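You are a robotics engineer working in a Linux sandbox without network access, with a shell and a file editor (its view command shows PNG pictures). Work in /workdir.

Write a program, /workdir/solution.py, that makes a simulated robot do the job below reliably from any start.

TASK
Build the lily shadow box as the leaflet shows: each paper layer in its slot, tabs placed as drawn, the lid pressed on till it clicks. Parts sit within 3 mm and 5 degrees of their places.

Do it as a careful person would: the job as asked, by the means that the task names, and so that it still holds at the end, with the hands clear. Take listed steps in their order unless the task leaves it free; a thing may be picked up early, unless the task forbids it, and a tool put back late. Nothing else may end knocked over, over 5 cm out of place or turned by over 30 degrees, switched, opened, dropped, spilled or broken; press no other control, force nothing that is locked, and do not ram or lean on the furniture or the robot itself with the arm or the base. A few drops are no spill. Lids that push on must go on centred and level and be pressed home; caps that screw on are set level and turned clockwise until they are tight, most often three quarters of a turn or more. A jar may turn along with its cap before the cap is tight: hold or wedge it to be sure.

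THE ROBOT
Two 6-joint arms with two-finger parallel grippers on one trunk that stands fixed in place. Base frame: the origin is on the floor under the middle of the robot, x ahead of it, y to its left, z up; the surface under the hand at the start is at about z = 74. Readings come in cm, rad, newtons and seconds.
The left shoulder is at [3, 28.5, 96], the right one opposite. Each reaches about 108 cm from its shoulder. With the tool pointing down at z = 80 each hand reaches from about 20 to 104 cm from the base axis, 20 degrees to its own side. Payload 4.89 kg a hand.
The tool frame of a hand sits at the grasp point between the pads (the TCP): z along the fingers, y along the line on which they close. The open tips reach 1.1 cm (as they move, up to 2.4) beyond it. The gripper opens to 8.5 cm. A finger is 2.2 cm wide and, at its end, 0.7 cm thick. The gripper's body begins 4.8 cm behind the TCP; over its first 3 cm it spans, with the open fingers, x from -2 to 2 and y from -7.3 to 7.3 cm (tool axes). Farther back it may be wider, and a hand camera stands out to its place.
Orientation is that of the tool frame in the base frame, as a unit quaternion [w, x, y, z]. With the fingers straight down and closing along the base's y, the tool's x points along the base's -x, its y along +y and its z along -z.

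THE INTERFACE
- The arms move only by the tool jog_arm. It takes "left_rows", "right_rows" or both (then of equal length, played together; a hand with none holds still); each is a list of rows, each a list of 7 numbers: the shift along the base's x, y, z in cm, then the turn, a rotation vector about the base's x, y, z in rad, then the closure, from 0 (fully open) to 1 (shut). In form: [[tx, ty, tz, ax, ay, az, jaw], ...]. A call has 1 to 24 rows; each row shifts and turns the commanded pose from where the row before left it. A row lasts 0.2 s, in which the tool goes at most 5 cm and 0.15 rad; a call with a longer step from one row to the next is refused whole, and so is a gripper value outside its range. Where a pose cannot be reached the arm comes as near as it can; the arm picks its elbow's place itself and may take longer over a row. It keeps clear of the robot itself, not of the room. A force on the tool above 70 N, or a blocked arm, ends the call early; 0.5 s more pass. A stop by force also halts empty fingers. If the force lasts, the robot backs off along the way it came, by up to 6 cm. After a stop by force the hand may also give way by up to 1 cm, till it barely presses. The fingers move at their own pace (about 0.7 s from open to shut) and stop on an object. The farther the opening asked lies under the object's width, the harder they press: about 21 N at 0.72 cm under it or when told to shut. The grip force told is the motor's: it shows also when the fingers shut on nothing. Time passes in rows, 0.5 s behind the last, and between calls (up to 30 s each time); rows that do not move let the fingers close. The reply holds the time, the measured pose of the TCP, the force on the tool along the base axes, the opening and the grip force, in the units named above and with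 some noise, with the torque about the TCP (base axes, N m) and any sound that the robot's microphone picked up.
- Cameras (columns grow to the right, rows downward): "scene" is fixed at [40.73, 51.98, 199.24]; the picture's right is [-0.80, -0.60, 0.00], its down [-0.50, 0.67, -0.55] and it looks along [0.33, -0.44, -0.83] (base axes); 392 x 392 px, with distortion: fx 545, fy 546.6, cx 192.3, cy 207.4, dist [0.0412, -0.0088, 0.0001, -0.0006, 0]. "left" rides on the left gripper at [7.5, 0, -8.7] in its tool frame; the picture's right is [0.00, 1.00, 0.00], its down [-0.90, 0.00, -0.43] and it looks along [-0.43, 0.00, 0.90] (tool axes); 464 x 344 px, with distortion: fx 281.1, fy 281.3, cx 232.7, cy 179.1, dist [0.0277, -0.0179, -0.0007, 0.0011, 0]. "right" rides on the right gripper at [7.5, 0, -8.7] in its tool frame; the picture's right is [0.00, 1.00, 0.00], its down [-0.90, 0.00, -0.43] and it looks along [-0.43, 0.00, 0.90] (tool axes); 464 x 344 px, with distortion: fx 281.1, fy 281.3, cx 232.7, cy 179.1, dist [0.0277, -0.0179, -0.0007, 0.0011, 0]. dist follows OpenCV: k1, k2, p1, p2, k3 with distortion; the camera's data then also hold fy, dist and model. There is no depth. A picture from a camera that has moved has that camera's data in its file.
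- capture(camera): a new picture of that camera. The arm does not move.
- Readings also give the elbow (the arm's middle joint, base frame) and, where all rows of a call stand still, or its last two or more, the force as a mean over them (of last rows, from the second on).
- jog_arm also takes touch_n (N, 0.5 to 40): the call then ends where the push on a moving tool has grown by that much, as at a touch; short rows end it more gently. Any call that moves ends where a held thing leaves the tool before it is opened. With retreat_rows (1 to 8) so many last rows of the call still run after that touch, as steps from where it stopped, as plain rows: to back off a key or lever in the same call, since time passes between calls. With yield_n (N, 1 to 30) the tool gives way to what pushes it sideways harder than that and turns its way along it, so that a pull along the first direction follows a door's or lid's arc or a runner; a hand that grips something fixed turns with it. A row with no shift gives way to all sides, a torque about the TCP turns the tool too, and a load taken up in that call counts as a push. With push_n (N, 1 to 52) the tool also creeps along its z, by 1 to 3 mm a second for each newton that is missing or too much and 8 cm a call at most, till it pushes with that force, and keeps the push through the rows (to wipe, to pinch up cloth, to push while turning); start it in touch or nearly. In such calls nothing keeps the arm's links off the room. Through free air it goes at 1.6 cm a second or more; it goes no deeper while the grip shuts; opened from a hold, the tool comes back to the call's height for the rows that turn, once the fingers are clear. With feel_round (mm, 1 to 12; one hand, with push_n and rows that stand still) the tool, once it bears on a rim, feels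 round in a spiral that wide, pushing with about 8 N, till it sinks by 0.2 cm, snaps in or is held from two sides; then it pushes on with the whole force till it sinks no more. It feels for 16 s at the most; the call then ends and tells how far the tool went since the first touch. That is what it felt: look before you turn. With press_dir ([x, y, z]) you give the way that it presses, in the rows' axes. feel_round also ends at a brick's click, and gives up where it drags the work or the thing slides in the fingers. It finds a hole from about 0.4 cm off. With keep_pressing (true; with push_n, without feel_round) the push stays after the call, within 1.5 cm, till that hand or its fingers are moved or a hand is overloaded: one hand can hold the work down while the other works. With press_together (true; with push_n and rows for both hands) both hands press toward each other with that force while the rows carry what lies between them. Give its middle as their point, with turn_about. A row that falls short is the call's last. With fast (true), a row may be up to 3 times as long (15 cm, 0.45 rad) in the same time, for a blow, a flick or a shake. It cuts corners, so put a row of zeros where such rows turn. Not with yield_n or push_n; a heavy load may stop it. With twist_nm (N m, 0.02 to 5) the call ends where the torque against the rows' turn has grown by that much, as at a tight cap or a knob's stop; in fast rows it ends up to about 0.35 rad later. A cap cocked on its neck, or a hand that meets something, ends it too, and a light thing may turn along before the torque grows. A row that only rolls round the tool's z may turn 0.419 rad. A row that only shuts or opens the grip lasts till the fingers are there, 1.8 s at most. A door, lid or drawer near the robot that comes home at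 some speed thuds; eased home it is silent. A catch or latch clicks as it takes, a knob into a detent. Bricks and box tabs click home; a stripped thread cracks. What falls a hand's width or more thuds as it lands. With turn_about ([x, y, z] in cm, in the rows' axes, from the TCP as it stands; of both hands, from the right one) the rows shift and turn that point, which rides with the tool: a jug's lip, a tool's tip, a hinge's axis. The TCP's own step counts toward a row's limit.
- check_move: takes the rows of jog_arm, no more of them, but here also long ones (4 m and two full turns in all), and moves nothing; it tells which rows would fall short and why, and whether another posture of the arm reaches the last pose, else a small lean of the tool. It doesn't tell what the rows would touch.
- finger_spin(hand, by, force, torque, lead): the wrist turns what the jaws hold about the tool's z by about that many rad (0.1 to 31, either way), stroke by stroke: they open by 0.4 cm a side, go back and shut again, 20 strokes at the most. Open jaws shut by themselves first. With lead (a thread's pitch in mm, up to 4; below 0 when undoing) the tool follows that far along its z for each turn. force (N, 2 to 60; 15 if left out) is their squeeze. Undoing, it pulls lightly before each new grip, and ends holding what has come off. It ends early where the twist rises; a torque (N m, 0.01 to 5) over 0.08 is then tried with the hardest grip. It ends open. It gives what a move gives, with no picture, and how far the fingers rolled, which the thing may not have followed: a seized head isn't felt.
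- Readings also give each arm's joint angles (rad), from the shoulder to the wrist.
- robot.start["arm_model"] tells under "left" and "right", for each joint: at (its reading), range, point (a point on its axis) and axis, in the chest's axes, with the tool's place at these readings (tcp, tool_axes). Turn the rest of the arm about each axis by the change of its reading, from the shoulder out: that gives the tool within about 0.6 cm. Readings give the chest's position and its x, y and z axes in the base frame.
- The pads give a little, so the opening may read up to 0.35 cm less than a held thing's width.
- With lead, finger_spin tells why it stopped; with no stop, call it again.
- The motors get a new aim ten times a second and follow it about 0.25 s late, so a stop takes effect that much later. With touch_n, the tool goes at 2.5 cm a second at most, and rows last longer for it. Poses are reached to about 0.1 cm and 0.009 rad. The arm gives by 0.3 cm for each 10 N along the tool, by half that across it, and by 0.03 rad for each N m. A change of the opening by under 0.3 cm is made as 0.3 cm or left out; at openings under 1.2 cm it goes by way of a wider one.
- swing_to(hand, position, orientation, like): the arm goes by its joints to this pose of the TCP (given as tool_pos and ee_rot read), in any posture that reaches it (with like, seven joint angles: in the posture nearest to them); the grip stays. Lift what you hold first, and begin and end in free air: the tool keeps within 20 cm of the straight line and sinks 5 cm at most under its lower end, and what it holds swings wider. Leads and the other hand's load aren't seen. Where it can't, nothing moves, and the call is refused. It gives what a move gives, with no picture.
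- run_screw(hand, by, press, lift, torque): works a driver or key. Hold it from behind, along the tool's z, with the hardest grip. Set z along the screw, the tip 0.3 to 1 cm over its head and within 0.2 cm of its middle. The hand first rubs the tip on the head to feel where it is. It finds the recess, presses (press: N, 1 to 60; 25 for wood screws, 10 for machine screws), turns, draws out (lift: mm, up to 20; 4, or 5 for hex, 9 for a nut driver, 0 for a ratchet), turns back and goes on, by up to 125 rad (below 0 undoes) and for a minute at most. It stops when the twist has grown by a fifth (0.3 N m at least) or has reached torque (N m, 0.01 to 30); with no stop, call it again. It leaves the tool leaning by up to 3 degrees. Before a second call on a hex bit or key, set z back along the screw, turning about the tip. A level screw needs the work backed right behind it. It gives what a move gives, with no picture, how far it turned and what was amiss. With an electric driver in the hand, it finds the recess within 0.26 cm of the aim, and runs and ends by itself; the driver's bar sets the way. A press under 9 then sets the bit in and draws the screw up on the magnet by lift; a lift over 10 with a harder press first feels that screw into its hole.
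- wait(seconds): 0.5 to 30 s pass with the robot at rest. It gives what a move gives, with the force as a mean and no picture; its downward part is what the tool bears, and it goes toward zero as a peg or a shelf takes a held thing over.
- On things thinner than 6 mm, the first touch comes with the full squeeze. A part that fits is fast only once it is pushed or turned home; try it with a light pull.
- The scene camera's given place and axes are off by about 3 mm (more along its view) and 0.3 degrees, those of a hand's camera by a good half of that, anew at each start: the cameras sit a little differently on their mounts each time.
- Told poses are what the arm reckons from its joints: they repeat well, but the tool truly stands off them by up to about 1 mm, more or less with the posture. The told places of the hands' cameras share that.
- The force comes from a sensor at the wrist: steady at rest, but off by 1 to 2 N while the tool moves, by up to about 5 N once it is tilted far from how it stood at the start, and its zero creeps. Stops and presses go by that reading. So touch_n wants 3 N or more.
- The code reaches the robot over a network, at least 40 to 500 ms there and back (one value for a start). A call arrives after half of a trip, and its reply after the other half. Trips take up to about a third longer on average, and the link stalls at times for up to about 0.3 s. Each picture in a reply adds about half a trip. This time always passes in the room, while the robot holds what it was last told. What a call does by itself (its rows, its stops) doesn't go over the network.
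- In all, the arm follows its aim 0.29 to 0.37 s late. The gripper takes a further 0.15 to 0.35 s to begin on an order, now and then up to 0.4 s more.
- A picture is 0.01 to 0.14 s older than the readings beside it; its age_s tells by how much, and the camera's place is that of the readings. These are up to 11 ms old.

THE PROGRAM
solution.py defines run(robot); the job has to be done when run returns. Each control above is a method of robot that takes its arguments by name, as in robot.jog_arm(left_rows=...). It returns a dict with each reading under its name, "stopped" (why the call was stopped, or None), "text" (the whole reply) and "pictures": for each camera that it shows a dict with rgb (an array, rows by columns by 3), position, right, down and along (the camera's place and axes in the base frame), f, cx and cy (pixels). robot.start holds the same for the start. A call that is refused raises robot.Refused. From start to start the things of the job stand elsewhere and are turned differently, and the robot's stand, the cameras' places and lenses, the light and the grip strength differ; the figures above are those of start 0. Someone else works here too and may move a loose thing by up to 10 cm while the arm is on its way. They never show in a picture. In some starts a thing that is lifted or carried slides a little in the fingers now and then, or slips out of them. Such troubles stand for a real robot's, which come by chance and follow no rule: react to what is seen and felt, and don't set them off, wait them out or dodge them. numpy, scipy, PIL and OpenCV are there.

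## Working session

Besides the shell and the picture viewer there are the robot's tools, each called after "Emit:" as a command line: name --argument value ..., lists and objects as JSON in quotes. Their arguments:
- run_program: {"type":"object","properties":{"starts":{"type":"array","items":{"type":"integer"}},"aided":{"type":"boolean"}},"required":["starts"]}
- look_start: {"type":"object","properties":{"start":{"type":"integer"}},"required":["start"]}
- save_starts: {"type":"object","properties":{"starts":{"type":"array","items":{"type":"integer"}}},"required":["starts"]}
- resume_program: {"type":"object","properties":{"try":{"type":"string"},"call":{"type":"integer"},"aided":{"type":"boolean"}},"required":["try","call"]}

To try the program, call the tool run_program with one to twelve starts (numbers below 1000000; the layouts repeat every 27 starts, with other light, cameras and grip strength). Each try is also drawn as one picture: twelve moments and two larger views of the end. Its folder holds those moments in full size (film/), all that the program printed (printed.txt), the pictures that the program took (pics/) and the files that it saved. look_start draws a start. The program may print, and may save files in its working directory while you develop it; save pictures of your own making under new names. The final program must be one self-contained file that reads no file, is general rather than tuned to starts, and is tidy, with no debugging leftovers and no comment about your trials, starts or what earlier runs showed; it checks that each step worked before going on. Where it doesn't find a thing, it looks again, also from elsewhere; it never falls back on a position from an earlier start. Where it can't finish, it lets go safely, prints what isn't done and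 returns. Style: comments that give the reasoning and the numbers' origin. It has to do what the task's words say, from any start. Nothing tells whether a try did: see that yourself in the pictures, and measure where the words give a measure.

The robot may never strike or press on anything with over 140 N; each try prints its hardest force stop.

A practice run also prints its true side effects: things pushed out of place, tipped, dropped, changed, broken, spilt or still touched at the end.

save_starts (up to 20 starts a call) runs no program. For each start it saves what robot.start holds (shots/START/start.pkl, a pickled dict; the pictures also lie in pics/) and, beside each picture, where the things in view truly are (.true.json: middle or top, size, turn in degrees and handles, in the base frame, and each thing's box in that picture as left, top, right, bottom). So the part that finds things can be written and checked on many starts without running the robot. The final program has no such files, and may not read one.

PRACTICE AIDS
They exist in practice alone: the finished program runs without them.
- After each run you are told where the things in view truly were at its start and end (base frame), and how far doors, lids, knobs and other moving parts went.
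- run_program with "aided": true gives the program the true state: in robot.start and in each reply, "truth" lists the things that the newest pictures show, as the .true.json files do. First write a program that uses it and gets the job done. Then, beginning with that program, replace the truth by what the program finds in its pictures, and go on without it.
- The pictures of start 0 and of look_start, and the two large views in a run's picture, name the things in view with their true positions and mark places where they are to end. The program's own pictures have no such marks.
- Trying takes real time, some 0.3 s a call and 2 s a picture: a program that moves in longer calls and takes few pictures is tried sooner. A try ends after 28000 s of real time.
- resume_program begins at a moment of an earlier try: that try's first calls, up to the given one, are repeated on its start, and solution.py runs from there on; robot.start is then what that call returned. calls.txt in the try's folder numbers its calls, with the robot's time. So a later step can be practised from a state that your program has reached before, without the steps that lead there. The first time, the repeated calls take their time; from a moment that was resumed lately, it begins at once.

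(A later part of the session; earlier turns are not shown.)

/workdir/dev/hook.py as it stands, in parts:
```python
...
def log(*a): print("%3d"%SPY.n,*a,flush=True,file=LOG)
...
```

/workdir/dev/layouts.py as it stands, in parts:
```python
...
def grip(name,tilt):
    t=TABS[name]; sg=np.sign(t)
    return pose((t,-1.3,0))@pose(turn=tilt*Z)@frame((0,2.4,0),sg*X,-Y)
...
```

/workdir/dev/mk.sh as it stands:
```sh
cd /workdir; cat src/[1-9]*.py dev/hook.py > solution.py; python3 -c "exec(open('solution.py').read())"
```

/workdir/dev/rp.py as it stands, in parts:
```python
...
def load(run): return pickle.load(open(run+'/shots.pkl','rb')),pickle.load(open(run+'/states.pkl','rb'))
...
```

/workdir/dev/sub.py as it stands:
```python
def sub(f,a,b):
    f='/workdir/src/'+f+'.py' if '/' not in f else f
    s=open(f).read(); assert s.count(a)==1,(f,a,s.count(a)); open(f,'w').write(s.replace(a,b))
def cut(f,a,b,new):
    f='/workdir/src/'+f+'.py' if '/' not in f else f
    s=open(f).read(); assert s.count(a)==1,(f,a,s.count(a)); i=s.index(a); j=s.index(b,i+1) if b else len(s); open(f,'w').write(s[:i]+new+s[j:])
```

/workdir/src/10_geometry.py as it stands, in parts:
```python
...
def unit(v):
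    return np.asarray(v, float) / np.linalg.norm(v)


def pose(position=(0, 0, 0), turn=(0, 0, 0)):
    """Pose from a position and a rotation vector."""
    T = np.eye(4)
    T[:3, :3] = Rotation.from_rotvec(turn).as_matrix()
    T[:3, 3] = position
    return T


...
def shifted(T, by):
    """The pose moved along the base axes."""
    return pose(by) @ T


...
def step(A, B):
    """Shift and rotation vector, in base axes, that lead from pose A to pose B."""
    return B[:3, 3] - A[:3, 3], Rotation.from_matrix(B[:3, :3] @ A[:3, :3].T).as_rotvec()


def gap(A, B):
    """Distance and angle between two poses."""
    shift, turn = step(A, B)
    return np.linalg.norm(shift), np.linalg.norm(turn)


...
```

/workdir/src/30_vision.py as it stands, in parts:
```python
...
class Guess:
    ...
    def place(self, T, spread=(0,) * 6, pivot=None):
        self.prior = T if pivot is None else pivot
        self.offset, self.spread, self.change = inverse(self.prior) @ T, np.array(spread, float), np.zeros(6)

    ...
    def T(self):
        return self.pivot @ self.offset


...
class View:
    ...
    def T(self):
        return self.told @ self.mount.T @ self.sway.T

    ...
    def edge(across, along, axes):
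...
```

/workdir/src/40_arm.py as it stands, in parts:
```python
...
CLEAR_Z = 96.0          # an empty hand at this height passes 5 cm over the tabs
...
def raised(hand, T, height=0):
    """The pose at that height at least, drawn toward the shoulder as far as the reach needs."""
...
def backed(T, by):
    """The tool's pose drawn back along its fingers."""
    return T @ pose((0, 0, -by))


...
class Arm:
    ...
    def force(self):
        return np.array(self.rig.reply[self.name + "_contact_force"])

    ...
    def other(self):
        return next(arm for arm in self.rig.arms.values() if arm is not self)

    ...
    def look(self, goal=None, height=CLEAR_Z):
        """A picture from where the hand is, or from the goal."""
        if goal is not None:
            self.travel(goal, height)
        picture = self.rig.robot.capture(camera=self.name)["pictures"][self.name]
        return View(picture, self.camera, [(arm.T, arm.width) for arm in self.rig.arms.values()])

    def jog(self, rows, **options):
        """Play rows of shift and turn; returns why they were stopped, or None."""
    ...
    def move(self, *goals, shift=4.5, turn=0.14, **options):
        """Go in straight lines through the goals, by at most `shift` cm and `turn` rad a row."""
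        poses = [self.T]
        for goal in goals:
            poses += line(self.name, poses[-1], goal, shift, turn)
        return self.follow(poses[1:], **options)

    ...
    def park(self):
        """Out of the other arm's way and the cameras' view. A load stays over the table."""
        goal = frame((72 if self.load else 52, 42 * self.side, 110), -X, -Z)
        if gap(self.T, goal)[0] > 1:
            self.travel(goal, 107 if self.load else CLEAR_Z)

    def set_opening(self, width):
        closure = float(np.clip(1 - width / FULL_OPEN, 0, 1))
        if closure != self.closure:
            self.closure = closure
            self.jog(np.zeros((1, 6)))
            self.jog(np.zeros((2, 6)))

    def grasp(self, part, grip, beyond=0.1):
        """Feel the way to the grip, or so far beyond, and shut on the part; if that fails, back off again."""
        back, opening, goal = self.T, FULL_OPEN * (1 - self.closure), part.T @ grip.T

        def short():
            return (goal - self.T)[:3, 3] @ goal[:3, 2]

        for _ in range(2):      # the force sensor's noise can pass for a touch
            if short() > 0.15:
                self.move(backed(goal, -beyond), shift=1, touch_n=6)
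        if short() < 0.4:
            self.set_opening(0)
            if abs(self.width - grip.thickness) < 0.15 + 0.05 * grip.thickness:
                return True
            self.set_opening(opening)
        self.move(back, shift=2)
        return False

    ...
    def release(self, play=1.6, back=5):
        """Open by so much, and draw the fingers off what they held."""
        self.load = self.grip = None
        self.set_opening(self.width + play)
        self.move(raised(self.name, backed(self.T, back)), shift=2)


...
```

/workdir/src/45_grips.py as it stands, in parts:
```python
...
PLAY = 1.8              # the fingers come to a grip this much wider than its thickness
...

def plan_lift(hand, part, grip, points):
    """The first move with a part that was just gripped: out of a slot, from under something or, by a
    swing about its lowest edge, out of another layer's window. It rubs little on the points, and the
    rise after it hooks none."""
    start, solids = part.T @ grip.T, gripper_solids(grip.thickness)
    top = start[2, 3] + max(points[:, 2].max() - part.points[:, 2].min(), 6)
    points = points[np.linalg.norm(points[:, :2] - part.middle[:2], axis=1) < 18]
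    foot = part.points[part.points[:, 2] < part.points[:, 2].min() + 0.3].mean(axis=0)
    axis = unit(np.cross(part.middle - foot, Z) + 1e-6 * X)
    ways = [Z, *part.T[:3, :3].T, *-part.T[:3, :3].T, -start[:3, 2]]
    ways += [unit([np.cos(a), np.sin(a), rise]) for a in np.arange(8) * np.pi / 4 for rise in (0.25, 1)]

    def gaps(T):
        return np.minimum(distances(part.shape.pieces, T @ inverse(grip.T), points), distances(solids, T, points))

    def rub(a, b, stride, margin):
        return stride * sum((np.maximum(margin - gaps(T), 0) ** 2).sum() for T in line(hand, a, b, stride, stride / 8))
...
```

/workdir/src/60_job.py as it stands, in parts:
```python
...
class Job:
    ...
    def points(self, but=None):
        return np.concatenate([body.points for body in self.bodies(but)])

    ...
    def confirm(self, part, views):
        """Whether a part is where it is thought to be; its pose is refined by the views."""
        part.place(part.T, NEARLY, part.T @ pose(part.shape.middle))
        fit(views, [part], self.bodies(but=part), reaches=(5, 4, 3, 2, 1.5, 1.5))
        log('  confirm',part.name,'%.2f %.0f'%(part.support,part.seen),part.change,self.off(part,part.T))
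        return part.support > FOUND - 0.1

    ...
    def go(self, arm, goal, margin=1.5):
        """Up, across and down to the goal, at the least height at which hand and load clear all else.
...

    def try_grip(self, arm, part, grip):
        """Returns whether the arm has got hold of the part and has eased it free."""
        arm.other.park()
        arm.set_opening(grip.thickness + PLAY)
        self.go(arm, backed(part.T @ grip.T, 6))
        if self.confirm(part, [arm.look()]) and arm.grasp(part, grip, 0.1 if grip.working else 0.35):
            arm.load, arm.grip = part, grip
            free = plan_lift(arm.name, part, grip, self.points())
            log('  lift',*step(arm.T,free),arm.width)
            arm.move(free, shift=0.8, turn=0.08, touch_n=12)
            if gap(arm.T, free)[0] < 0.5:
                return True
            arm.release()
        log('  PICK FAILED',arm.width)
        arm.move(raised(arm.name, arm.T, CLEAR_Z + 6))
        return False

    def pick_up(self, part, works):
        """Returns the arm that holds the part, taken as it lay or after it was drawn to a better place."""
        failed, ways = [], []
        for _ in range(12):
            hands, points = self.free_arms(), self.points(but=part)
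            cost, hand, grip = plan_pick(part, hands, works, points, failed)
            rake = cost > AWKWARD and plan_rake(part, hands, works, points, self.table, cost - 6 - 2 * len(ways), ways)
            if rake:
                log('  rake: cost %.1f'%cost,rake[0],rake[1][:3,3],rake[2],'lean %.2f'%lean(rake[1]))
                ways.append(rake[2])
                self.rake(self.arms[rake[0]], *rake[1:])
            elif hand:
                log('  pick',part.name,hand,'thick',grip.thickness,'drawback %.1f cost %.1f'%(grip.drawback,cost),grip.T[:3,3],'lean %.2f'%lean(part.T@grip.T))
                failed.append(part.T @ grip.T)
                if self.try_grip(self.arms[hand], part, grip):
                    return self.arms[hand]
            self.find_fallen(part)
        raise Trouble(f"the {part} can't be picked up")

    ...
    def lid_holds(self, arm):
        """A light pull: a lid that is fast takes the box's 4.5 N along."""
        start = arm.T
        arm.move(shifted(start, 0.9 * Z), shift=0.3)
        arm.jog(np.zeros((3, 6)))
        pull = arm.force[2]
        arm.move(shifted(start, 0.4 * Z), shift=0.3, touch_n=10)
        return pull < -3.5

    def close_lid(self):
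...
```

```bash
cd /workdir; grep -vE "cand|in slot|  find |off \[|sight|confirm" runs/030_start3/log.txt | awk '$1>=95' | cut -c1-150 | head -90
```

```text
107       TRUTH shadow box [91.9, -7.2, 80.4] -> [72.8, -0.1, 80.4] -90.0 0
130 window vote 13.188814
138 took cream 0 0.4
143 TEST DROP cream [ 74.23 -12.5  105.12] width 0.0
144 LOST cream [ 74.23 -12.5  105.11]
152       TRUTH cream paper layer [71.6, -25.6, 81.6] -> [74.3, -16.4, 81.2] -95.0 84
162   fallen cream 1.80 sup 0.95 [ 74.19 -16.46  81.4 ] ERR [-0.11 -0.06  0.2 ] tilt 84/84
170   fallen cream 1.75 sup 0.93 [ 74.2  -16.49  81.4 ] ERR [-0.1  -0.09  0.2 ] tilt 84/84
170   pick cream right thick 0.4 drawback 2.0 cost 4.8 [-7.4  -4.75  0.  ] lean 0.10
178   lift cost 0.0 [ 0.   0.   2.5 -0.   0.   0. ]
178   lift [-0.02  0.04  2.86] [ 0. -0. -0.] 0.36
179   hand over [ 78.5   0.  101. ] lean 0.61 0.71 to 0.4 0.8 True
212     entered [ 0.03 10.33  0.06] [0.2 0.4 0.4]
216     down [ 0.07  0.09 -0.11] [ 0.1 -0.5  6.3]
223   home? cream 0.69 ERR [-0.03 -0.06  0.03] tilt 0/0
223 TEST MOVE (7, 0, 0.1)
223 slide shadow box left 10 10 [72.82 -0.14 -1.58] [79.82 -0.14 -1.48]
238       TRUTH shadow box [72.8, -0.1, 80.4] -> [79.7, -0.2, 80.4] -85.0 0
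246 took blue 0 0.4
249    [heard: thud]
250 TEST DROP blue [ 75.71  24.29 103.03] width 0.0
251 LOST blue [ 75.71  24.29 103.03]
269   fallen blue 1.65 sup 0.95 [75.42 25.45 81.83] ERR [-0.08 -0.05  0.23] tilt 2/2
277   fallen blue 1.64 sup 0.91 [75.45 25.45 81.76] ERR [-0.05 -0.05  0.16] tilt 2/2
277   pick blue left thick 0.4 drawback 0.8 cost 0.8 [0.51 1.3  0.  ] lean 0.25
284   lift cost 0.0 [ 0.   0.   2.5 -0.   0.   0. ]
284   lift [ 0.06 -0.01  2.62] [ 0.  0. -0.] 0.4
288 TEST DROP blue [75.2  24.91 98.86] width 0.0
289 LOST blue [75.2  24.91 98.86]
307   fallen blue 1.64 sup 0.92 [75.26 25.43 81.79] ERR [-0.04 -0.07  0.19] tilt 3/3
315   fallen blue 1.52 sup 0.78 [75.24 25.4  81.65] ERR [-0.06 -0.1   0.05] tilt 2/3
315   pick blue left thick 0.4 drawback 0.8 cost 0.8 [0.51 1.3  0.  ] lean 0.25
322   lift cost 0.0 [ 0.   0.   2.5 -0.   0.   0. ]
322   lift [-0.02 -0.02  2.64] [-0.01 -0.   -0.  ] 0.4
333     entered [ 0.03 10.26  0.03] [-0.7  0.5  1. ]
337     down [0.05 0.12 0.05] [0.3 0.2 5.6]
344   home? blue 0.72 ERR [-0.   -0.06  0.02] tilt 0/0
353 took teal 0 0.4
357 TEST DROP teal [87.45 28.29 98.12] width 0.0
358 LOST teal [87.45 28.29 98.12]
376   fallen teal 1.37 sup 0.98 [88.04 26.53 81.67] ERR [ 0.04 -0.07  0.07] tilt 4/4
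384   fallen teal 1.64 sup 0.94 [88.06 26.54 81.59] ERR [ 0.06 -0.06 -0.01] tilt 4/4
384   pick teal left thick 0.4 drawback 0.0 cost 0.6 [-1.7  1.1  0. ] lean 0.07
392   lift cost 0.0 [ 0.   0.   2.5  0.  -0.   0. ]
392   lift [-0.01 -0.02  2.55] [0.   0.01 0.  ] 0.4
396       TRUTH rack left [78.6, 25.8, 75.1] -> [72.9, -0.8, 88.9] -85.0 12
399   set down teal [66.5 -6.3 88.7]
400   go: felt
414       TRUTH red paper layer [62.3, -1.8, 93.3] -> [54.7, -8.3, 81.6] -87.0 4
414       TRUTH teal paper layer [81.2, -0.1, 97.6] -> [58.7, -6.6, 79.6] -87.0 46
416       TRUTH rack right [80.3, -26.5, 75.1] -> [64.1, -7.7, 75.1] -87.0 0
419       TRUTH rack right [64.1, -7.7, 75.1] -> [80.3, -26.5, 75.1] -96.0 0
419       TRUTH rack right [80.3, -26.5, 75.1] -> [64.1, -7.7, 75.1] -87.0 0
421       TRUTH rack right [64.1, -7.7, 75.1] -> [80.3, -26.5, 75.1] -96.0 0
422   fallen teal 1.23 sup 0.81 [59.84 -6.6  78.45] ERR [ 1.14  0.   -1.15] tilt 134/46
424       TRUTH rack right [80.3, -26.5, 75.1] -> [64.1, -7.7, 75.1] -87.0 0
424       TRUTH rack right [64.1, -7.7, 75.1] -> [80.3, -26.5, 75.1] -96.0 0
426       TRUTH rack right [80.3, -26.5, 75.1] -> [64.1, -7.7, 75.1] -87.0 0
426       TRUTH rack right [64.1, -7.7, 75.1] -> [80.3, -26.5, 75.1] -96.0 0
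428       TRUTH rack right [80.3, -26.5, 75.1] -> [64.1, -7.7, 75.1] -87.0 0
428       TRUTH rack right [64.1, -7.7, 75.1] -> [80.3, -26.5, 75.1] -96.0 0
430       TRUTH rack right [80.3, -26.5, 75.1] -> [64.1, -7.7, 75.1] -87.0 0
430       TRUTH rack right [64.1, -7.7, 75.1] -> [80.3, -26.5, 75.1] -96.0 0
430   fallen teal 1.41 sup 0.82 [59.84 -6.6  78.4 ] ERR [ 1.14  0.   -1.2 ] tilt 134/46
430   pick teal right thick 0.9 drawback 2.5 cost 6.9 [  0.   -13.15   1.7 ] lean 0.77
435       TRUTH rack right [80.3, -26.5, 75.1] -> [64.1, -7.7, 75.1] -87.0 0
435       TRUTH rack right [64.1, -7.7, 75.1] -> [80.3, -26.5, 75.1] -96.0 0
438   PICK FAILED 2.74
444       TRUTH rack right [80.3, -26.5, 75.1] -> [64.1, -7.7, 75.1] -87.0 0
449       TRUTH rack right [64.1, -7.7, 75.1] -> [80.3, -26.5, 75.1] -96.0 0
449       TRUTH rack right [80.3, -26.5, 75.1] -> [64.1, -7.7, 75.1] -87.0 0
451       TRUTH rack right [64.1, -7.7, 75.1] -> [80.3, -26.5, 75.1] -96.0 0
452   fallen teal 1.23 sup 0.81 [59.84 -6.6  78.48] ERR [ 1.14 -0.   -1.12] tilt 134/46
454       TRUTH rack right [80.3, -26.5, 75.1] -> [64.1, -7.7, 75.1] -87.0 0
454       TRUTH rack right [64.1, -7.7, 75.1] -> [80.3, -26.5, 75.1] -96.0 0
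456       TRUTH rack right [80.3, -26.5, 75.1] -> [64.1, -7.7, 75.1] -87.0 0
456       TRUTH rack right [64.1, -7.7, 75.1] -> [80.3, -26.5, 75.1] -96.0 0
458       TRUTH rack right [80.3, -26.5, 75.1] -> [64.1, -7.7, 75.1] -87.0 0
458       TRUTH rack right [64.1, -7.7, 75.1] -> [80.3, -26.5, 75.1] -96.0 0
460       TRUTH rack right [80.3, -26.5, 75.1] -> [64.1, -7.7, 75.1] -87.0 0
460       TRUTH rack right [64.1, -7.7, 75.1] -> [80.3, -26.5, 75.1] -96.0 0
460   fallen teal 1.44 sup 0.83 [59.84 -6.6  78.42] ERR [ 1.14  0.   -1.18] tilt 134/46
460   pick teal right thick 0.9 drawback 2.5 cost 6.9 [  0.   -13.15  -1.7 ] lean 0.77
464       TRUTH rack right [80.3, -26.5, 75.1] -> [64.1, -7.7, 75.1] -87.0 0
464       TRUTH rack right [64.1, -7.7, 75.1] -> [80.3, -26.5, 75.1] -96.0 0
467   PICK FAILED 2.74
474       TRUTH rack right [80.3, -26.5, 75.1] -> [64.1, -7.7, 75.1] -87.0 0
479       TRUTH rack right [64.1, -7.7, 75.1] -> [80.3, -26.5, 75.1] -96.0 0
479       TRUTH rack right [80.3, -26.5, 75.1] -> [64.1, -7.7, 75.1] -87.0 0
481       TRUTH rack right [64.1, -7.7, 75.1] -> [80.3, -26.5, 75.1] -96.0 0
```

View /workdir/runs/030_start3/film.png

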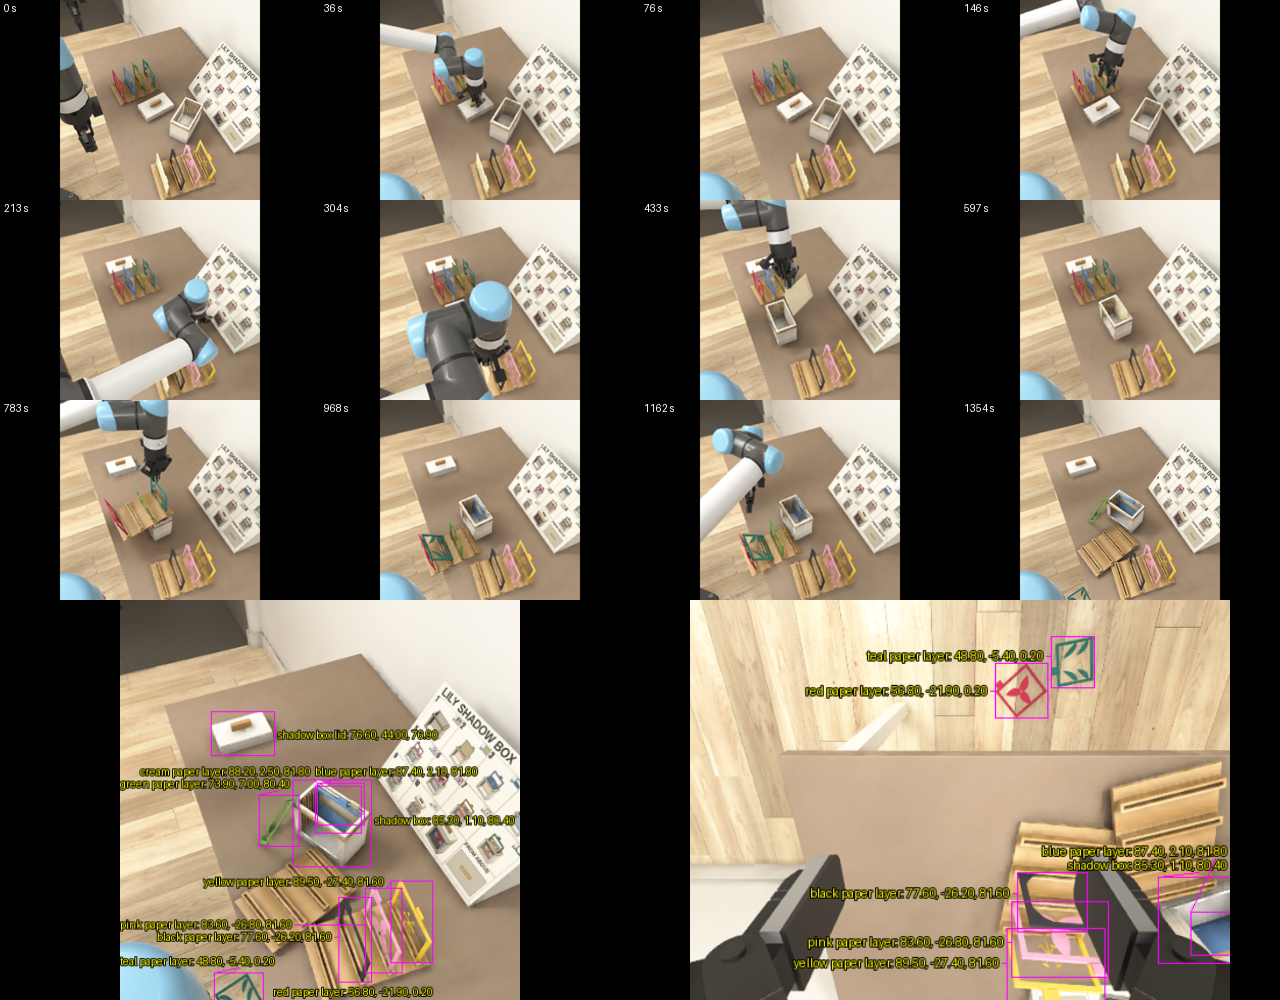

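```bash
cd /workdir; python - <<'EOF'
import pickle
S=pickle.load(open('runs/030_start3/shots.pkl','rb'))
for s in S:
    if 318<s['call']<334 or 384<s['call']<402: print(s['call'],s['cam'],s['tag'],s['read']['left_contact_force'],s['read']['left_moment'],s['read']['left_tool_pos'])
EOF
awk '$1>=384 && $1<=400' runs/030_start3/log.txt | grep -v cand | cut -c1-150; grep -B8 "TRUTH rack left \[80.3, 23.3" runs/020_start12/log.txt | grep -v cand | cut -c1-150 | head -20;  grep -B12 "TRUTH rack left \[79.5, 25.7" runs/019_start9/log.txt | grep -v cand | cut -c1-150 | tail -8
```

```text
319 left try_grip<pick_up [-0.3, 0.4, 0.8] [-0.01, -0.01, -0.01] [74.57, 26.35, 95.56]
326 left sight<sight_over_box [-0.3, 0.4, 1.1] [0.01, -0.04, -0.02] [82.0, -0.65, 105.58]
327 right sight<sight_over_box [-0.3, 0.4, 1.1] [0.01, -0.04, -0.02] [82.0, -0.65, 105.58]
330 left sight<sight_over_box [-0.5, 0.9, 1.2] [-0.04, -0.03, -0.01] [82.02, -0.55, 102.17]
331 right sight<sight_over_box [-0.5, 0.9, 1.2] [-0.04, -0.03, -0.01] [82.02, -0.55, 102.17]
389 left try_grip<pick_up [0.1, -0.4, 0.3] [0.09, 0.0, -0.02] [88.83, 28.27, 95.41]
396 left sight<sight_over_box [-0.2, 0.3, -2.0] [0.04, -0.22, -0.01] [80.89, 1.58, 105.39]
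397 right sight<sight_over_box [-0.2, 0.3, -2.0] [0.04, -0.22, -0.01] [80.89, 1.58, 105.39]
384   fallen teal 1.64 sup 0.94 [88.06 26.54 81.59] ERR [ 0.06 -0.06 -0.01] tilt 4/4
384   pick teal left thick 0.4 drawback 0.0 cost 0.6 [-1.7  1.1  0. ] lean 0.07
389   confirm teal 0.91 366 [-0.05 -0.08  0.   -0.   -0.   -0.  ] ERR [ 0.05 -0.01 -0.09] tilt 4/4
392   lift cost 0.0 [ 0.   0.   2.5  0.  -0.   0. ]
392   lift [-0.01 -0.02  2.55] [0.   0.01 0.  ] 0.4
396       TRUTH rack left [78.6, 25.8, 75.1] -> [72.9, -0.8, 88.9] -85.0 12
397   sight teal 0 0.34 ['0.51'] [-0.09 -0.    0.8   0.   -0.02  0.  ] ERR [-0.17 -0.23 -0.88] tilt 1/2
397   sight teal 0.12 0.36 ['0.49'] [ 0.34 -0.    1.23  0.   -0.09  0.  ] ERR [-0.25  0.55 -1.38] tilt 2/2
397   sight teal -0.12 0.35 ['0.50'] [-0.09 -0.    0.8   0.    0.1   0.  ] ERR [-0.17 -0.24 -0.88] tilt 1/2
397   sight teal 0.25 0.35 ['0.49'] [ 0.15 -0.    1.08  0.   -0.02  0.  ] ERR [-0.37  1.97 -1.37] tilt 13/2
397   sight teal -0.25 0.46 ['0.51'] [ 1.11 -0.    0.02  0.   -0.08  0.  ] ERR [-0.06 -1.37  0.85] tilt 19/2
397   sight teal 0.4 0.39 ['0.49'] [ 0.32 -0.    0.7   0.   -0.09  0.  ] ERR [-0.44  2.76 -0.95] tilt 18/2
397   sight teal -0.4 0.47 ['0.51'] [ 0.96 -0.   -0.19  0.   -0.07  0.  ] ERR [ 0.04 -2.45  1.71] tilt 27/2
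399   set down teal [66.5 -6.3 88.7]
400   go: felt
556   fallen red 0.83 sup 0.74 [82.02 49.68 81.59] ERR [-0.88  0.28 -1.01] tilt 78/10
558       TRUTH rack left [80.3, 23.3, 75.1] -> [92.0, 45.2, 75.1] -93.0 0
555   fallen green 1.56 sup 0.89 [82.01 25.45 81.72] ERR [ 0.01 -0.05  0.12] tilt 5/4
555   pick green left thick 0.4 drawback 0.0 [-1.7  1.1  0. ] lean 0.08
560   confirm green 0.90 250 [ 0.01  0.01  0.04 -0.01 -0.    0.  ] ERR [-0.03 -0.06  0.13] tilt 4/4
564   lift [-4.89  0.03  1.52] 0.4
569       TRUTH rack left [79.5, 25.7, 75.1] -> [76.4, 25.7, 75.1] -96.0 0
```

```bash
cd /workdir; cat > /tmp/e.py <<'EOF'
exec(open('/workdir/dev/sub.py').read())
cut('60_job','    def try_grip(self, arm, part, grip):','    def pick_up(self, part, works):','''    def try_grip(self, arm, part, grip):
        """Returns whether the arm has got hold of the part and has eased it free."""
        arm.other.park()
        arm.set_opening(grip.thickness + PLAY)
        self.go(arm, backed(part.T @ grip.T, 6))
        idle = arm.weigh()
        if self.confirm(part, [arm.look()]) and arm.grasp(part, grip, 0.1 if grip.working else 0.35):
            arm.load, arm.grip = part, grip
            # A layer that leans in a rail can jam there. It weighs 0.3 N at most, a rack's end over 1 N.
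            stands = part is self.layer and abs(part.T[2, 2]) < 0.2
            if stands:
                part.place(straightened(part))
                arm.move(part.T @ grip.T, shift=0.5, touch_n=12)
            start, free = arm.T, plan_lift(arm.name, part, grip, self.points())
            arm.move(free, shift=0.8, turn=0.08, touch_n=12)
            log('  lift',*step(start,free),arm.width,'stands',stands,'weight %.1f'%(arm.weigh()-idle))
            if gap(arm.T, free)[0] < 0.5 and not (stands and arm.weigh() > idle + 1):
                return True
            arm.move(start, shift=0.8, turn=0.08, touch_n=8)
            arm.release()
        log('  PICK FAILED',arm.width)
        arm.move(raised(arm.name, arm.T, CLEAR_Z + 6))
        return False

''')
sub('60_job','''        arm.jog(np.zeros((3, 6)))
        pull = arm.force[2]
        arm.move(shifted(start, 0.4 * Z), shift=0.3, touch_n=10)
        return pull < -3.5
''','''        weight = arm.weigh()
        arm.move(shifted(start, 0.4 * Z), shift=0.3, touch_n=10)
        return weight > 3.5
''')
sub('40_arm','''    def grasp(self, part, grip, beyond=0.1):''','''    def weigh(self):
        """The downward force on the tool, as a mean at rest."""
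        self.jog(np.zeros((4, 6)))
        return -self.force[2]

    def grasp(self, part, grip, beyond=0.1):''')
sub('45_grips','''def plan_lift(hand, part, grip, points):''','''def foot_of(part):
    """The middle of a part's lowest edge."""
    return part.points[part.points[:, 2] < part.points[:, 2].min() + 0.3].mean(axis=0)


def straightened(layer):
    """The pose of a leaning layer when it is swung upright about its foot."""
    normal = layer.T[:3, 2]
    return pose(foot_of(layer), np.cross(normal, unit(normal * (1, 1, 0)))) @ shifted(layer.T, -foot_of(layer))


def plan_lift(hand, part, grip, points):''')
sub('45_grips','''    foot = part.points[part.points[:, 2] < part.points[:, 2].min() + 0.3].mean(axis=0)
''','''    foot = foot_of(part)
''')
EOF
python /tmp/e.py; cat dev/resume.py; python -c "
import pickle
S=pickle.load(open('/workdir/runs/030_start3/states.pkl','rb'))
print([(n,s['call']) for n,s in S if 340<s['call']<400])"
```

```text
# resume.py run call [extra code]: builds a solution.py that goes on from a kept state and builds in the current part
import sys,pickle,base64,subprocess
run,call=sys.argv[1],int(sys.argv[2])
st=[s for n,s in pickle.load(open('/workdir/runs/'+run+'/states.pkl','rb')) if s['call']==call][-1]
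subprocess.run('sh dev/mk.sh',shell=True)
open('/workdir/solution.py','a').write('''
import base64
def _resume(job):
    st=pickle.loads(base64.b64decode(%r))
    job.box=Body(box_shape(),st['box'],ON_TABLE); job.lid=Part('lid',lid_shape(),st['lid'],SEATS,lid_grips()); job.table=st['table']; job.built=list(st['built']); job.closed=st['closed']
    if st['layer']: n,T=st['layer']; job.layer=Part(n,LAYERS[n],T,[in_box(n)],layer_grips(n))
    for T,l,p in st['racks']:
        r=Rack(T); r.layers=dict(l); r.pulled=p.copy(); job.racks.append(r)
    for n,(M,tint,c) in st['cams'].items():
        a=job.arms[n]; a.camera.mount=Guess(M); a.camera.table_tint=tint; a.closure=c
    exec(%r,dict(globals(),job=job))
    if job.layer:
        for _ in range(3):
            with contextlib.suppress(Lost):
                job.insert_layer(job.fetch(job.layer,RIM_RISE+2))
                if job.is_home(job.layer): raise Trouble('practice ends, home')
            job.let_go(); job.find_fallen(job.layer)
    else: job.close_lid()
Job.build=_resume
'''%(base64.b64encode(pickle.dumps(st)),sys.argv[3] if len(sys.argv)>3 else ''))
[('build_in', 344), ('find_fallen', 364), ('pick_up', 384)]
```

```bash
cd /workdir; python dev/resume.py 030_start3 384 "Job.try_grip.__globals__['straightened']=lambda l:l.T"
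```

```text
(no output)
```

Emit:
resume_program --try "030_start3" --call 384 --aided true

```text
start 3: the program ran to its end; ended at 823 s after 39 calls; force stops 0; side effects: none; picture: runs/031_start3/film.png
truly, at the start (base frame, cm): shadow box middle [91.9, -7.2, 80.4], turned -143.0 degrees; black paper layer middle [77.6, -26.2, 81.6], turned -96.0 degrees; green paper layer middle [81.4, 26.0, 81.6], turned -85.0 degrees; yellow paper layer middle [89.5, -27.4, 81.6], turned -96.0 degrees; red paper layer middle [69.9, 25.0, 81.6], turned -85.0 degrees; pink paper layer middle [83.6, -26.8, 81.6], turned -96.0 degrees; teal paper layer middle [87.4, 26.5, 81.6], turned -85.0 degrees; blue paper layer middle [75.9, 25.5, 81.6], turned -85.0 degrees; cream paper layer middle [71.6, -25.6, 81.6], turned -96.0 degrees; shadow box lid middle [83.7, 8.8, 76.9], turned -171.0 degrees; slotted rack middle [78.6, 25.8, 75.1], turned -85.0 degrees
truly, at the end (base frame, cm): shadow box middle [79.7, -0.2, 80.4], turned -85.0 degrees; black paper layer middle [77.6, -26.2, 81.6], turned -96.0 degrees; green paper layer middle [81.3, 26.0, 81.6], turned -85.0 degrees; yellow paper layer middle [89.5, -27.4, 81.6], turned -96.0 degrees; red paper layer middle [70.0, 25.0, 81.6], turned -85.0 degrees; pink paper layer middle [83.6, -26.8, 81.6], turned -96.0 degrees; teal paper layer middle [81.1, -0.1, 81.8], turned -85.0 degrees; blue paper layer middle [82.0, 0.0, 81.8], turned -85.0 degrees; cream paper layer middle [82.9, 0.1, 81.8], turned -85.0 degrees; shadow box lid middle [76.6, 44.0, 76.9], turned 180.0 degrees
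Not done: practice ends, home. Not in place: teal layer, pink layer, red layer, yellow layer, green layer, black layer, lid.
```

```bash
cd /workdir; grep -vE "cand|in slot|  find |off \[|sight" $(ls -d runs/0*_start3 | tail -1)/log.txt | cut -c1-150 | head -40
```

```text
  0   pick teal left thick 0.4 drawback 0.0 cost 0.6 [-1.7  1.1  0. ] lean 0.07
  6   confirm teal 0.92 368 [ 0.01 -0.09  0.   -0.   -0.    0.  ] ERR [ 0.05 -0.06 -0.1 ] tilt 4/4
 10   lift cost 0.0 [ 0.   0.   2.5  0.  -0.   0. ]
 12   lift [0.   0.02 2.55] [-0.  0. -0.] 0.4 stands True weight 0.4
 23     entered [-0.02 10.19 -0.05] [-0.2 -0.1  0.4]
 27     down [-0.02 -0.02 -0.03] [-0.2  0.4  4.5]
 34   home? teal 0.80 ERR [ 0.01 -0.04  0.  ] tilt 0/0
```

```bash
cd /workdir; python dev/resume.py 030_start3 384 "
G=Job.try_grip.__globals__; S=G['straightened']; N=[0]
def bad(l):
    N[0]+=1
    if N[0]>1: return S(l)
    n=l.T[:3,2]; return pose(foot_of(l),-0.25*np.cross(n,unit(n*(1,1,0))))@shifted(l.T,-foot_of(l))
G['straightened']=bad"
```

```text
(no output)
```

Emit:
resume_program --try "030_start3" --call 384 --aided true

```text
start 3: the program ran to its end; ended at 893 s after 76 calls; force stops 0; side effects: none; picture: runs/032_start3/film.png
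truly, at the start (base frame, cm): shadow box middle [91.9, -7.2, 80.4], turned -143.0 degrees; black paper layer middle [77.6, -26.2, 81.6], turned -96.0 degrees; green paper layer middle [81.4, 26.0, 81.6], turned -85.0 degrees; yellow paper layer middle [89.5, -27.4, 81.6], turned -96.0 degrees; red paper layer middle [69.9, 25.0, 81.6], turned -85.0 degrees; pink paper layer middle [83.6, -26.8, 81.6], turned -96.0 degrees; teal paper layer middle [87.4, 26.5, 81.6], turned -85.0 degrees; blue paper layer middle [75.9, 25.5, 81.6], turned -85.0 degrees; cream paper layer middle [71.6, -25.6, 81.6], turned -96.0 degrees; shadow box lid middle [83.7, 8.8, 76.9], turned -171.0 degrees; slotted rack middle [78.6, 25.8, 75.1], turned -85.0 degrees
truly, at the end (base frame, cm): shadow box middle [79.7, -0.2, 80.4], turned -85.0 degrees; black paper layer middle [77.6, -26.2, 81.6], turned -96.0 degrees; green paper layer middle [82.5, 26.1, 81.6], turned -85.0 degrees; yellow paper layer middle [89.5, -27.4, 81.6], turned -96.0 degrees; red paper layer middle [70.5, 25.1, 81.6], turned -85.0 degrees; pink paper layer middle [83.6, -26.8, 81.6], turned -96.0 degrees; teal paper layer middle [81.1, 0.0, 81.8], turned -85.0 degrees; blue paper layer middle [82.0, 0.0, 81.8], turned -85.0 degrees; cream paper layer middle [82.9, 0.1, 81.8], turned -85.0 degrees; shadow box lid middle [76.6, 44.0, 76.9], turned 180.0 degrees
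Not done: practice ends, home. Not in place: teal layer, pink layer, red layer, yellow layer, green layer, black layer, lid.
```

```bash
cd /workdir; grep -vE "cand|in slot|  find |off \[|sight" $(ls -d runs/0*_start3 | tail -1)/log.txt | cut -c1-150 | head -40
```

```text
  0   pick teal left thick 0.4 drawback 0.0 cost 0.6 [-1.7  1.1  0. ] lean 0.07
  6   confirm teal 0.84 337 [-0.07  0.   -0.01  0.01 -0.   -0.  ] ERR [ 0.07  0.02 -0.01] tilt 4/4
 10   lift cost 0.0 [ 0.   0.   2.5  0.  -0.   0. ]
 12   lift [0.02 0.   2.47] [ 0. -0. -0.] 0.43 stands True weight 2.7
 17   PICK FAILED 2.02
 22       TRUTH green paper layer [81.4, 26.0, 81.6] -> [82.5, 26.1, 81.6] -85.0 4
 30   fallen teal 1.25 sup 0.92 [88.48 26.54 81.62] ERR [-0.02 -0.06  0.02] tilt 4/4
 38   fallen teal 1.59 sup 0.91 [88.49 26.54 81.6 ] ERR [-0.01 -0.06 -0.  ] tilt 4/4
 38   pick teal left thick 0.4 drawback 1.0 cost 1.7 [-1.7  1.1  0. ] lean 0.06
 43   confirm teal 0.96 368 [-0.02 -0.06  0.05 -0.   -0.   -0.  ] ERR [-0.06 -0.05 -0.06] tilt 4/4
 47   lift cost 0.0 [ 0.   0.   2.5 -0.  -0.   0. ]
 49   lift [-0.04 -0.01  2.57] [-0.   -0.01 -0.  ] 0.4 stands True weight 0.6
 59     entered [ 0.03 10.22 -0.08] [-0.3  0.4  0.1]
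 63     down [-0.05  0.06 -0.07] [-0.8  0.7  4.4]
 70   home? teal 0.81 ERR [-0.02 -0.15  0.01] tilt 0/0
```

```bash
cd /workdir; cat > /tmp/e.py <<'EOF'
exec(open('/workdir/dev/sub.py').read())
sub('60_job','It weighs 0.3 N at most, a rack\'s end over 1 N.','It weighs about 0.5 N, with the rack over 2 N.')
sub('60_job','arm.weigh() > idle + 1)','arm.weigh() > idle + 1.4)')
EOF
python /tmp/e.py; sh dev/mk.sh; (cat dev/drop.py; echo "SEED=6") >> solution.py
```

```text
(no output)
```

Emit:
run_program --starts '[0,2,3,4,17,19,22,26]' --aided true

```text
start 0: the program ran to its end; ended at 1544 s after 754 calls; force stops 0; side effects: none; picture: runs/033_start0/film.png
truly, at the start (base frame, cm): shadow box middle [85.3, -9.5, 80.4], turned -177.0 degrees; black paper layer middle [79.2, -37.0, 81.6], turned -106.0 degrees; green paper layer middle [76.6, 7.6, 81.6], turned -85.0 degrees; yellow paper layer middle [90.7, -40.4, 81.6], turned -106.0 degrees; red paper layer middle [65.0, 6.5, 81.6], turned -85.0 degrees; pink paper layer middle [84.9, -38.7, 81.6], turned -106.0 degrees; teal paper layer middle [82.5, 8.1, 81.6], turned -85.0 degrees; blue paper layer middle [71.0, 7.1, 81.6], turned -85.0 degrees; cream paper layer middle [73.4, -35.3, 81.6], turned -106.0 degrees; shadow box lid middle [68.2, -13.0, 76.9], turned -69.0 degrees; slotted rack middle [81.8, -37.7, 75.1], turned -106.0 degrees; slotted rack middle [73.8, 7.3, 75.1], turned -85.0 degrees
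truly, at the end (base frame, cm): shadow box middle [67.3, -12.1, 80.4], turned -90.0 degrees; black paper layer middle [64.2, -12.1, 81.8], turned -90.0 degrees; green paper layer middle [65.1, -12.2, 81.8], turned -90.0 degrees; yellow paper layer middle [66.0, -12.1, 81.8], turned -90.0 degrees; red paper layer middle [66.9, -12.1, 81.8], turned -90.0 degrees; pink paper layer middle [67.8, -12.1, 81.8], turned -90.0 degrees; teal paper layer middle [68.7, -12.2, 81.8], turned -90.0 degrees; blue paper layer middle [69.6, -12.1, 81.8], turned -90.0 degrees; shadow box lid middle [67.3, -12.1, 88.9], turned 90.0 degrees

start 2: the program ran to its end; ended at 1396 s after 614 calls; force stops 0; side effects: none; picture: runs/033_start2/film.png
truly, at the start (base frame, cm): shadow box middle [86.7, 1.5, 80.4], turned -95.0 degrees; black paper layer middle [71.4, -21.9, 81.6], turned -98.0 degrees; green paper layer middle [86.2, 35.3, 81.6], turned -71.0 degrees; yellow paper layer middle [83.3, -23.5, 81.6], turned -98.0 degrees; red paper layer middle [75.3, 31.5, 81.6], turned -71.0 degrees; pink paper layer middle [77.3, -22.7, 81.6], turned -98.0 degrees; teal paper layer middle [91.9, 37.3, 81.6], turned -71.0 degrees; blue paper layer middle [81.0, 33.5, 81.6], turned -71.0 degrees; cream paper layer middle [65.4, -21.1, 81.6], turned -98.0 degrees; shadow box lid middle [70.3, 5.8, 76.9], turned -61.0 degrees; slotted rack middle [74.1, -22.3, 75.1], turned -98.0 degrees
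truly, at the end (base frame, cm): shadow box middle [72.8, 0.0, 80.4], turned -90.0 degrees; black paper layer middle [69.7, 0.0, 81.8], turned -90.0 degrees; green paper layer middle [70.6, 0.0, 81.8], turned -90.0 degrees; yellow paper layer middle [71.5, 0.0, 81.8], turned -90.0 degrees; red paper layer middle [72.4, 0.0, 81.8], turned -90.0 degrees; shadow box lid middle [72.8, 0.0, 88.9], turned -90.0 degrees

start 3: the program ran to its end; ended at 1099 s after 600 calls; force stops 0; side effects: none; picture: runs/033_start3/film.png
truly, at the start (base frame, cm): shadow box middle [91.9, -7.2, 80.4], turned -143.0 degrees; black paper layer middle [77.6, -26.2, 81.6], turned -96.0 degrees; green paper layer middle [81.4, 26.0, 81.6], turned -85.0 degrees; yellow paper layer middle [89.5, -27.4, 81.6], turned -96.0 degrees; red paper layer middle [69.9, 25.0, 81.6], turned -85.0 degrees; pink paper layer middle [83.6, -26.8, 81.6], turned -96.0 degrees; teal paper layer middle [87.4, 26.5, 81.6], turned -85.0 degrees; blue paper layer middle [75.9, 25.5, 81.6], turned -85.0 degrees; cream paper layer middle [71.6, -25.6, 81.6], turned -96.0 degrees; shadow box lid middle [83.7, 8.8, 76.9], turned -171.0 degrees; slotted rack middle [78.6, 25.8, 75.1], turned -85.0 degrees
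truly, at the end (base frame, cm): shadow box middle [72.8, -0.2, 80.4], turned -90.0 degrees; black paper layer middle [69.6, -0.2, 81.8], turned -90.0 degrees; green paper layer middle [70.5, -0.3, 81.8], turned -90.0 degrees; yellow paper layer middle [71.5, -0.3, 81.8], turned -90.0 degrees; red paper layer middle [72.3, -0.2, 81.8], turned -90.0 degrees; shadow box lid middle [72.8, -0.2, 88.9], turned 90.0 degrees

start 4: the program ran to its end; ended at 883 s after 452 calls; force stops 0; side effects: none; picture: runs/033_start4/film.png
truly, at the start (base frame, cm): shadow box middle [88.8, 2.2, 80.4], turned 97.0 degrees; black paper layer middle [71.0, -26.3, 81.6], turned -80.0 degrees; green paper layer middle [86.2, 26.4, 81.6], turned -95.0 degrees; yellow paper layer middle [82.8, -24.1, 81.6], turned -80.0 degrees; red paper layer middle [74.7, 27.3, 81.6], turned -95.0 degrees; pink paper layer middle [76.9, -25.2, 81.6], turned -80.0 degrees; teal paper layer middle [92.2, 25.9, 81.6], turned -95.0 degrees; blue paper layer middle [80.6, 26.8, 81.6], turned -95.0 degrees; cream paper layer middle [65.1, -27.3, 81.6], turned -80.0 degrees; shadow box lid middle [73.1, -4.0, 76.9], turned 81.0 degrees; slotted rack middle [73.7, -25.8, 75.1], turned -80.0 degrees; slotted rack middle [83.4, 26.6, 75.1], turned -95.0 degrees
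truly, at the end (base frame, cm): shadow box middle [73.3, 2.1, 80.4], turned 90.0 degrees; shadow box lid middle [73.3, 2.1, 88.9], turned 90.0 degrees; slotted rack middle [73.7, -25.8, 75.1], turned -80.0 degrees

start 17: the program ran to its end; ended at 1271 s after 550 calls; force stops 0; side effects: shadow red on the floor; picture: runs/033_start17/film.png
truly, at the start (base frame, cm): shadow box middle [88.9, 4.0, 80.4], turned 87.0 degrees; black paper layer middle [87.3, -18.8, 81.6], turned -94.0 degrees; green paper layer middle [80.2, 29.1, 81.6], turned -88.0 degrees; yellow paper layer middle [99.3, -19.7, 81.6], turned -94.0 degrees; red paper layer middle [68.7, 28.7, 81.6], turned -88.0 degrees; pink paper layer middle [93.3, -19.2, 81.6], turned -94.0 degrees; teal paper layer middle [86.2, 29.3, 81.6], turned -88.0 degrees; blue paper layer middle [74.7, 28.9, 81.6], turned -88.0 degrees; cream paper layer middle [81.3, -18.3, 81.6], turned -94.0 degrees; shadow box lid middle [72.1, -0.2, 76.9], turned 136.0 degrees; slotted rack middle [77.4, 29.0, 75.1], turned -88.0 degrees
truly, at the end (base frame, cm): shadow box middle [73.2, 2.1, 80.4], turned 90.0 degrees; black paper layer middle [78.4, -19.5, 81.6], turned -95.0 degrees; green paper layer middle [80.0, 29.1, 81.6], turned -88.0 degrees; yellow paper layer middle [90.4, -20.6, 81.6], turned -95.0 degrees; red paper layer middle [36.9, -28.2, 0.2], turned -145.0 degrees; pink paper layer middle [72.8, 2.1, 81.8], turned 90.0 degrees; teal paper layer middle [71.9, 2.1, 81.8], turned 90.0 degrees; blue paper layer middle [70.9, 2.2, 81.8], turned 90.0 degrees; cream paper layer middle [70.1, 2.0, 81.8], turned 90.0 degrees; shadow box lid middle [77.4, -44.0, 76.9], turned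 0.0 degrees
Not done: the red layer is nowhere to be seen. Not in place: red layer, yellow layer, green layer, black layer, lid.

start 19: the program ran to its end; ended at 1450 s after 677 calls; force stops 0; side effects: none; picture: runs/033_start19/film.png
truly, at the start (base frame, cm): shadow box middle [81.9, -1.2, 80.4], turned -93.0 degrees; black paper layer middle [82.9, -22.1, 81.6], turned -94.0 degrees; green paper layer middle [91.1, 22.8, 81.6], turned -85.0 degrees; yellow paper layer middle [94.9, -23.0, 81.6], turned -94.0 degrees; red paper layer middle [79.6, 21.8, 81.6], turned -85.0 degrees; pink paper layer middle [88.9, -22.6, 81.6], turned -94.0 degrees; teal paper layer middle [97.1, 23.3, 81.6], turned -85.0 degrees; blue paper layer middle [85.5, 22.3, 81.6], turned -85.0 degrees; cream paper layer middle [76.9, -21.7, 81.6], turned -94.0 degrees; shadow box lid middle [67.1, 1.9, 76.9], turned -112.0 degrees; slotted rack middle [88.3, 22.5, 75.1], turned -85.0 degrees
truly, at the end (base frame, cm): shadow box middle [73.3, 0.1, 80.4], turned -90.0 degrees; black paper layer middle [70.1, 0.1, 81.8], turned -90.0 degrees; green paper layer middle [71.0, 0.0, 81.8], turned -90.0 degrees; yellow paper layer middle [72.0, 0.1, 81.8], turned -90.0 degrees; red paper layer middle [72.9, 0.1, 81.8], turned -90.0 degrees; shadow box lid middle [73.3, 0.1, 88.9], turned -90.0 degrees

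start 22: the program ran to its end; ended at 2048 s after 961 calls; force stops 0; side effects: shadow lid on the floor; picture: runs/033_start22/film.png
truly, at the start (base frame, cm): shadow box middle [89.2, 6.6, 80.4], turned 57.0 degrees; black paper layer middle [82.6, -16.6, 81.6], turned -104.0 degrees; green paper layer middle [91.1, 39.6, 81.6], turned -72.0 degrees; yellow paper layer middle [94.3, -19.4, 81.6], turned -104.0 degrees; red paper layer middle [80.1, 35.9, 81.6], turned -72.0 degrees; pink paper layer middle [88.4, -18.0, 81.6], turned -104.0 degrees; teal paper layer middle [96.7, 41.5, 81.6], turned -72.0 degrees; blue paper layer middle [85.8, 37.8, 81.6], turned -72.0 degrees; cream paper layer middle [76.8, -15.2, 81.6], turned -104.0 degrees; shadow box lid middle [69.7, 7.1, 76.9], turned -53.0 degrees; slotted rack middle [88.4, 38.7, 75.1], turned -72.0 degrees
truly, at the end (base frame, cm): shadow box middle [71.3, 5.9, 80.4], turned 90.0 degrees; black paper layer middle [74.5, 5.9, 81.8], turned 90.0 degrees; green paper layer middle [73.5, 5.9, 81.8], turned 90.0 degrees; yellow paper layer middle [72.6, 5.9, 81.8], turned 90.0 degrees; red paper layer middle [71.7, 5.9, 81.8], turned 90.0 degrees; pink paper layer middle [70.8, 6.0, 81.8], turned 90.0 degrees; teal paper layer middle [69.9, 5.9, 81.8], turned 90.0 degrees; blue paper layer middle [69.0, 5.9, 81.8], turned 91.0 degrees; cream paper layer middle [68.1, 5.8, 81.8], turned 90.0 degrees
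Not done: the lid is nowhere to be seen. Not in place: lid.

start 26: the program ran to its end; ended at 1237 s after 635 calls; force stops 0; side effects: none; picture: runs/033_start26/film.png
truly, at the start (base frame, cm): shadow box middle [92.3, 5.3, 80.4], turned -30.0 degrees; black paper layer middle [74.0, -18.4, 81.6], turned -113.0 degrees; green paper layer middle [77.4, 24.0, 81.6], turned -93.0 degrees; yellow paper layer middle [85.0, -23.1, 81.6], turned -113.0 degrees; red paper layer middle [65.9, 24.6, 81.6], turned -93.0 degrees; pink paper layer middle [79.5, -20.8, 81.6], turned -113.0 degrees; teal paper layer middle [83.4, 23.6, 81.6], turned -93.0 degrees; blue paper layer middle [71.9, 24.3, 81.6], turned -93.0 degrees; cream paper layer middle [68.4, -16.1, 81.6], turned -113.0 degrees; shadow box lid middle [72.4, 6.8, 76.9], turned -170.0 degrees; slotted rack middle [76.5, -19.5, 75.1], turned -113.0 degrees; slotted rack middle [74.7, 24.1, 75.1], turned -93.0 degrees
truly, at the end (base frame, cm): shadow box middle [72.2, 3.9, 80.4], turned 90.0 degrees; shadow box lid middle [72.2, 3.9, 88.9], turned 90.0 degrees
```

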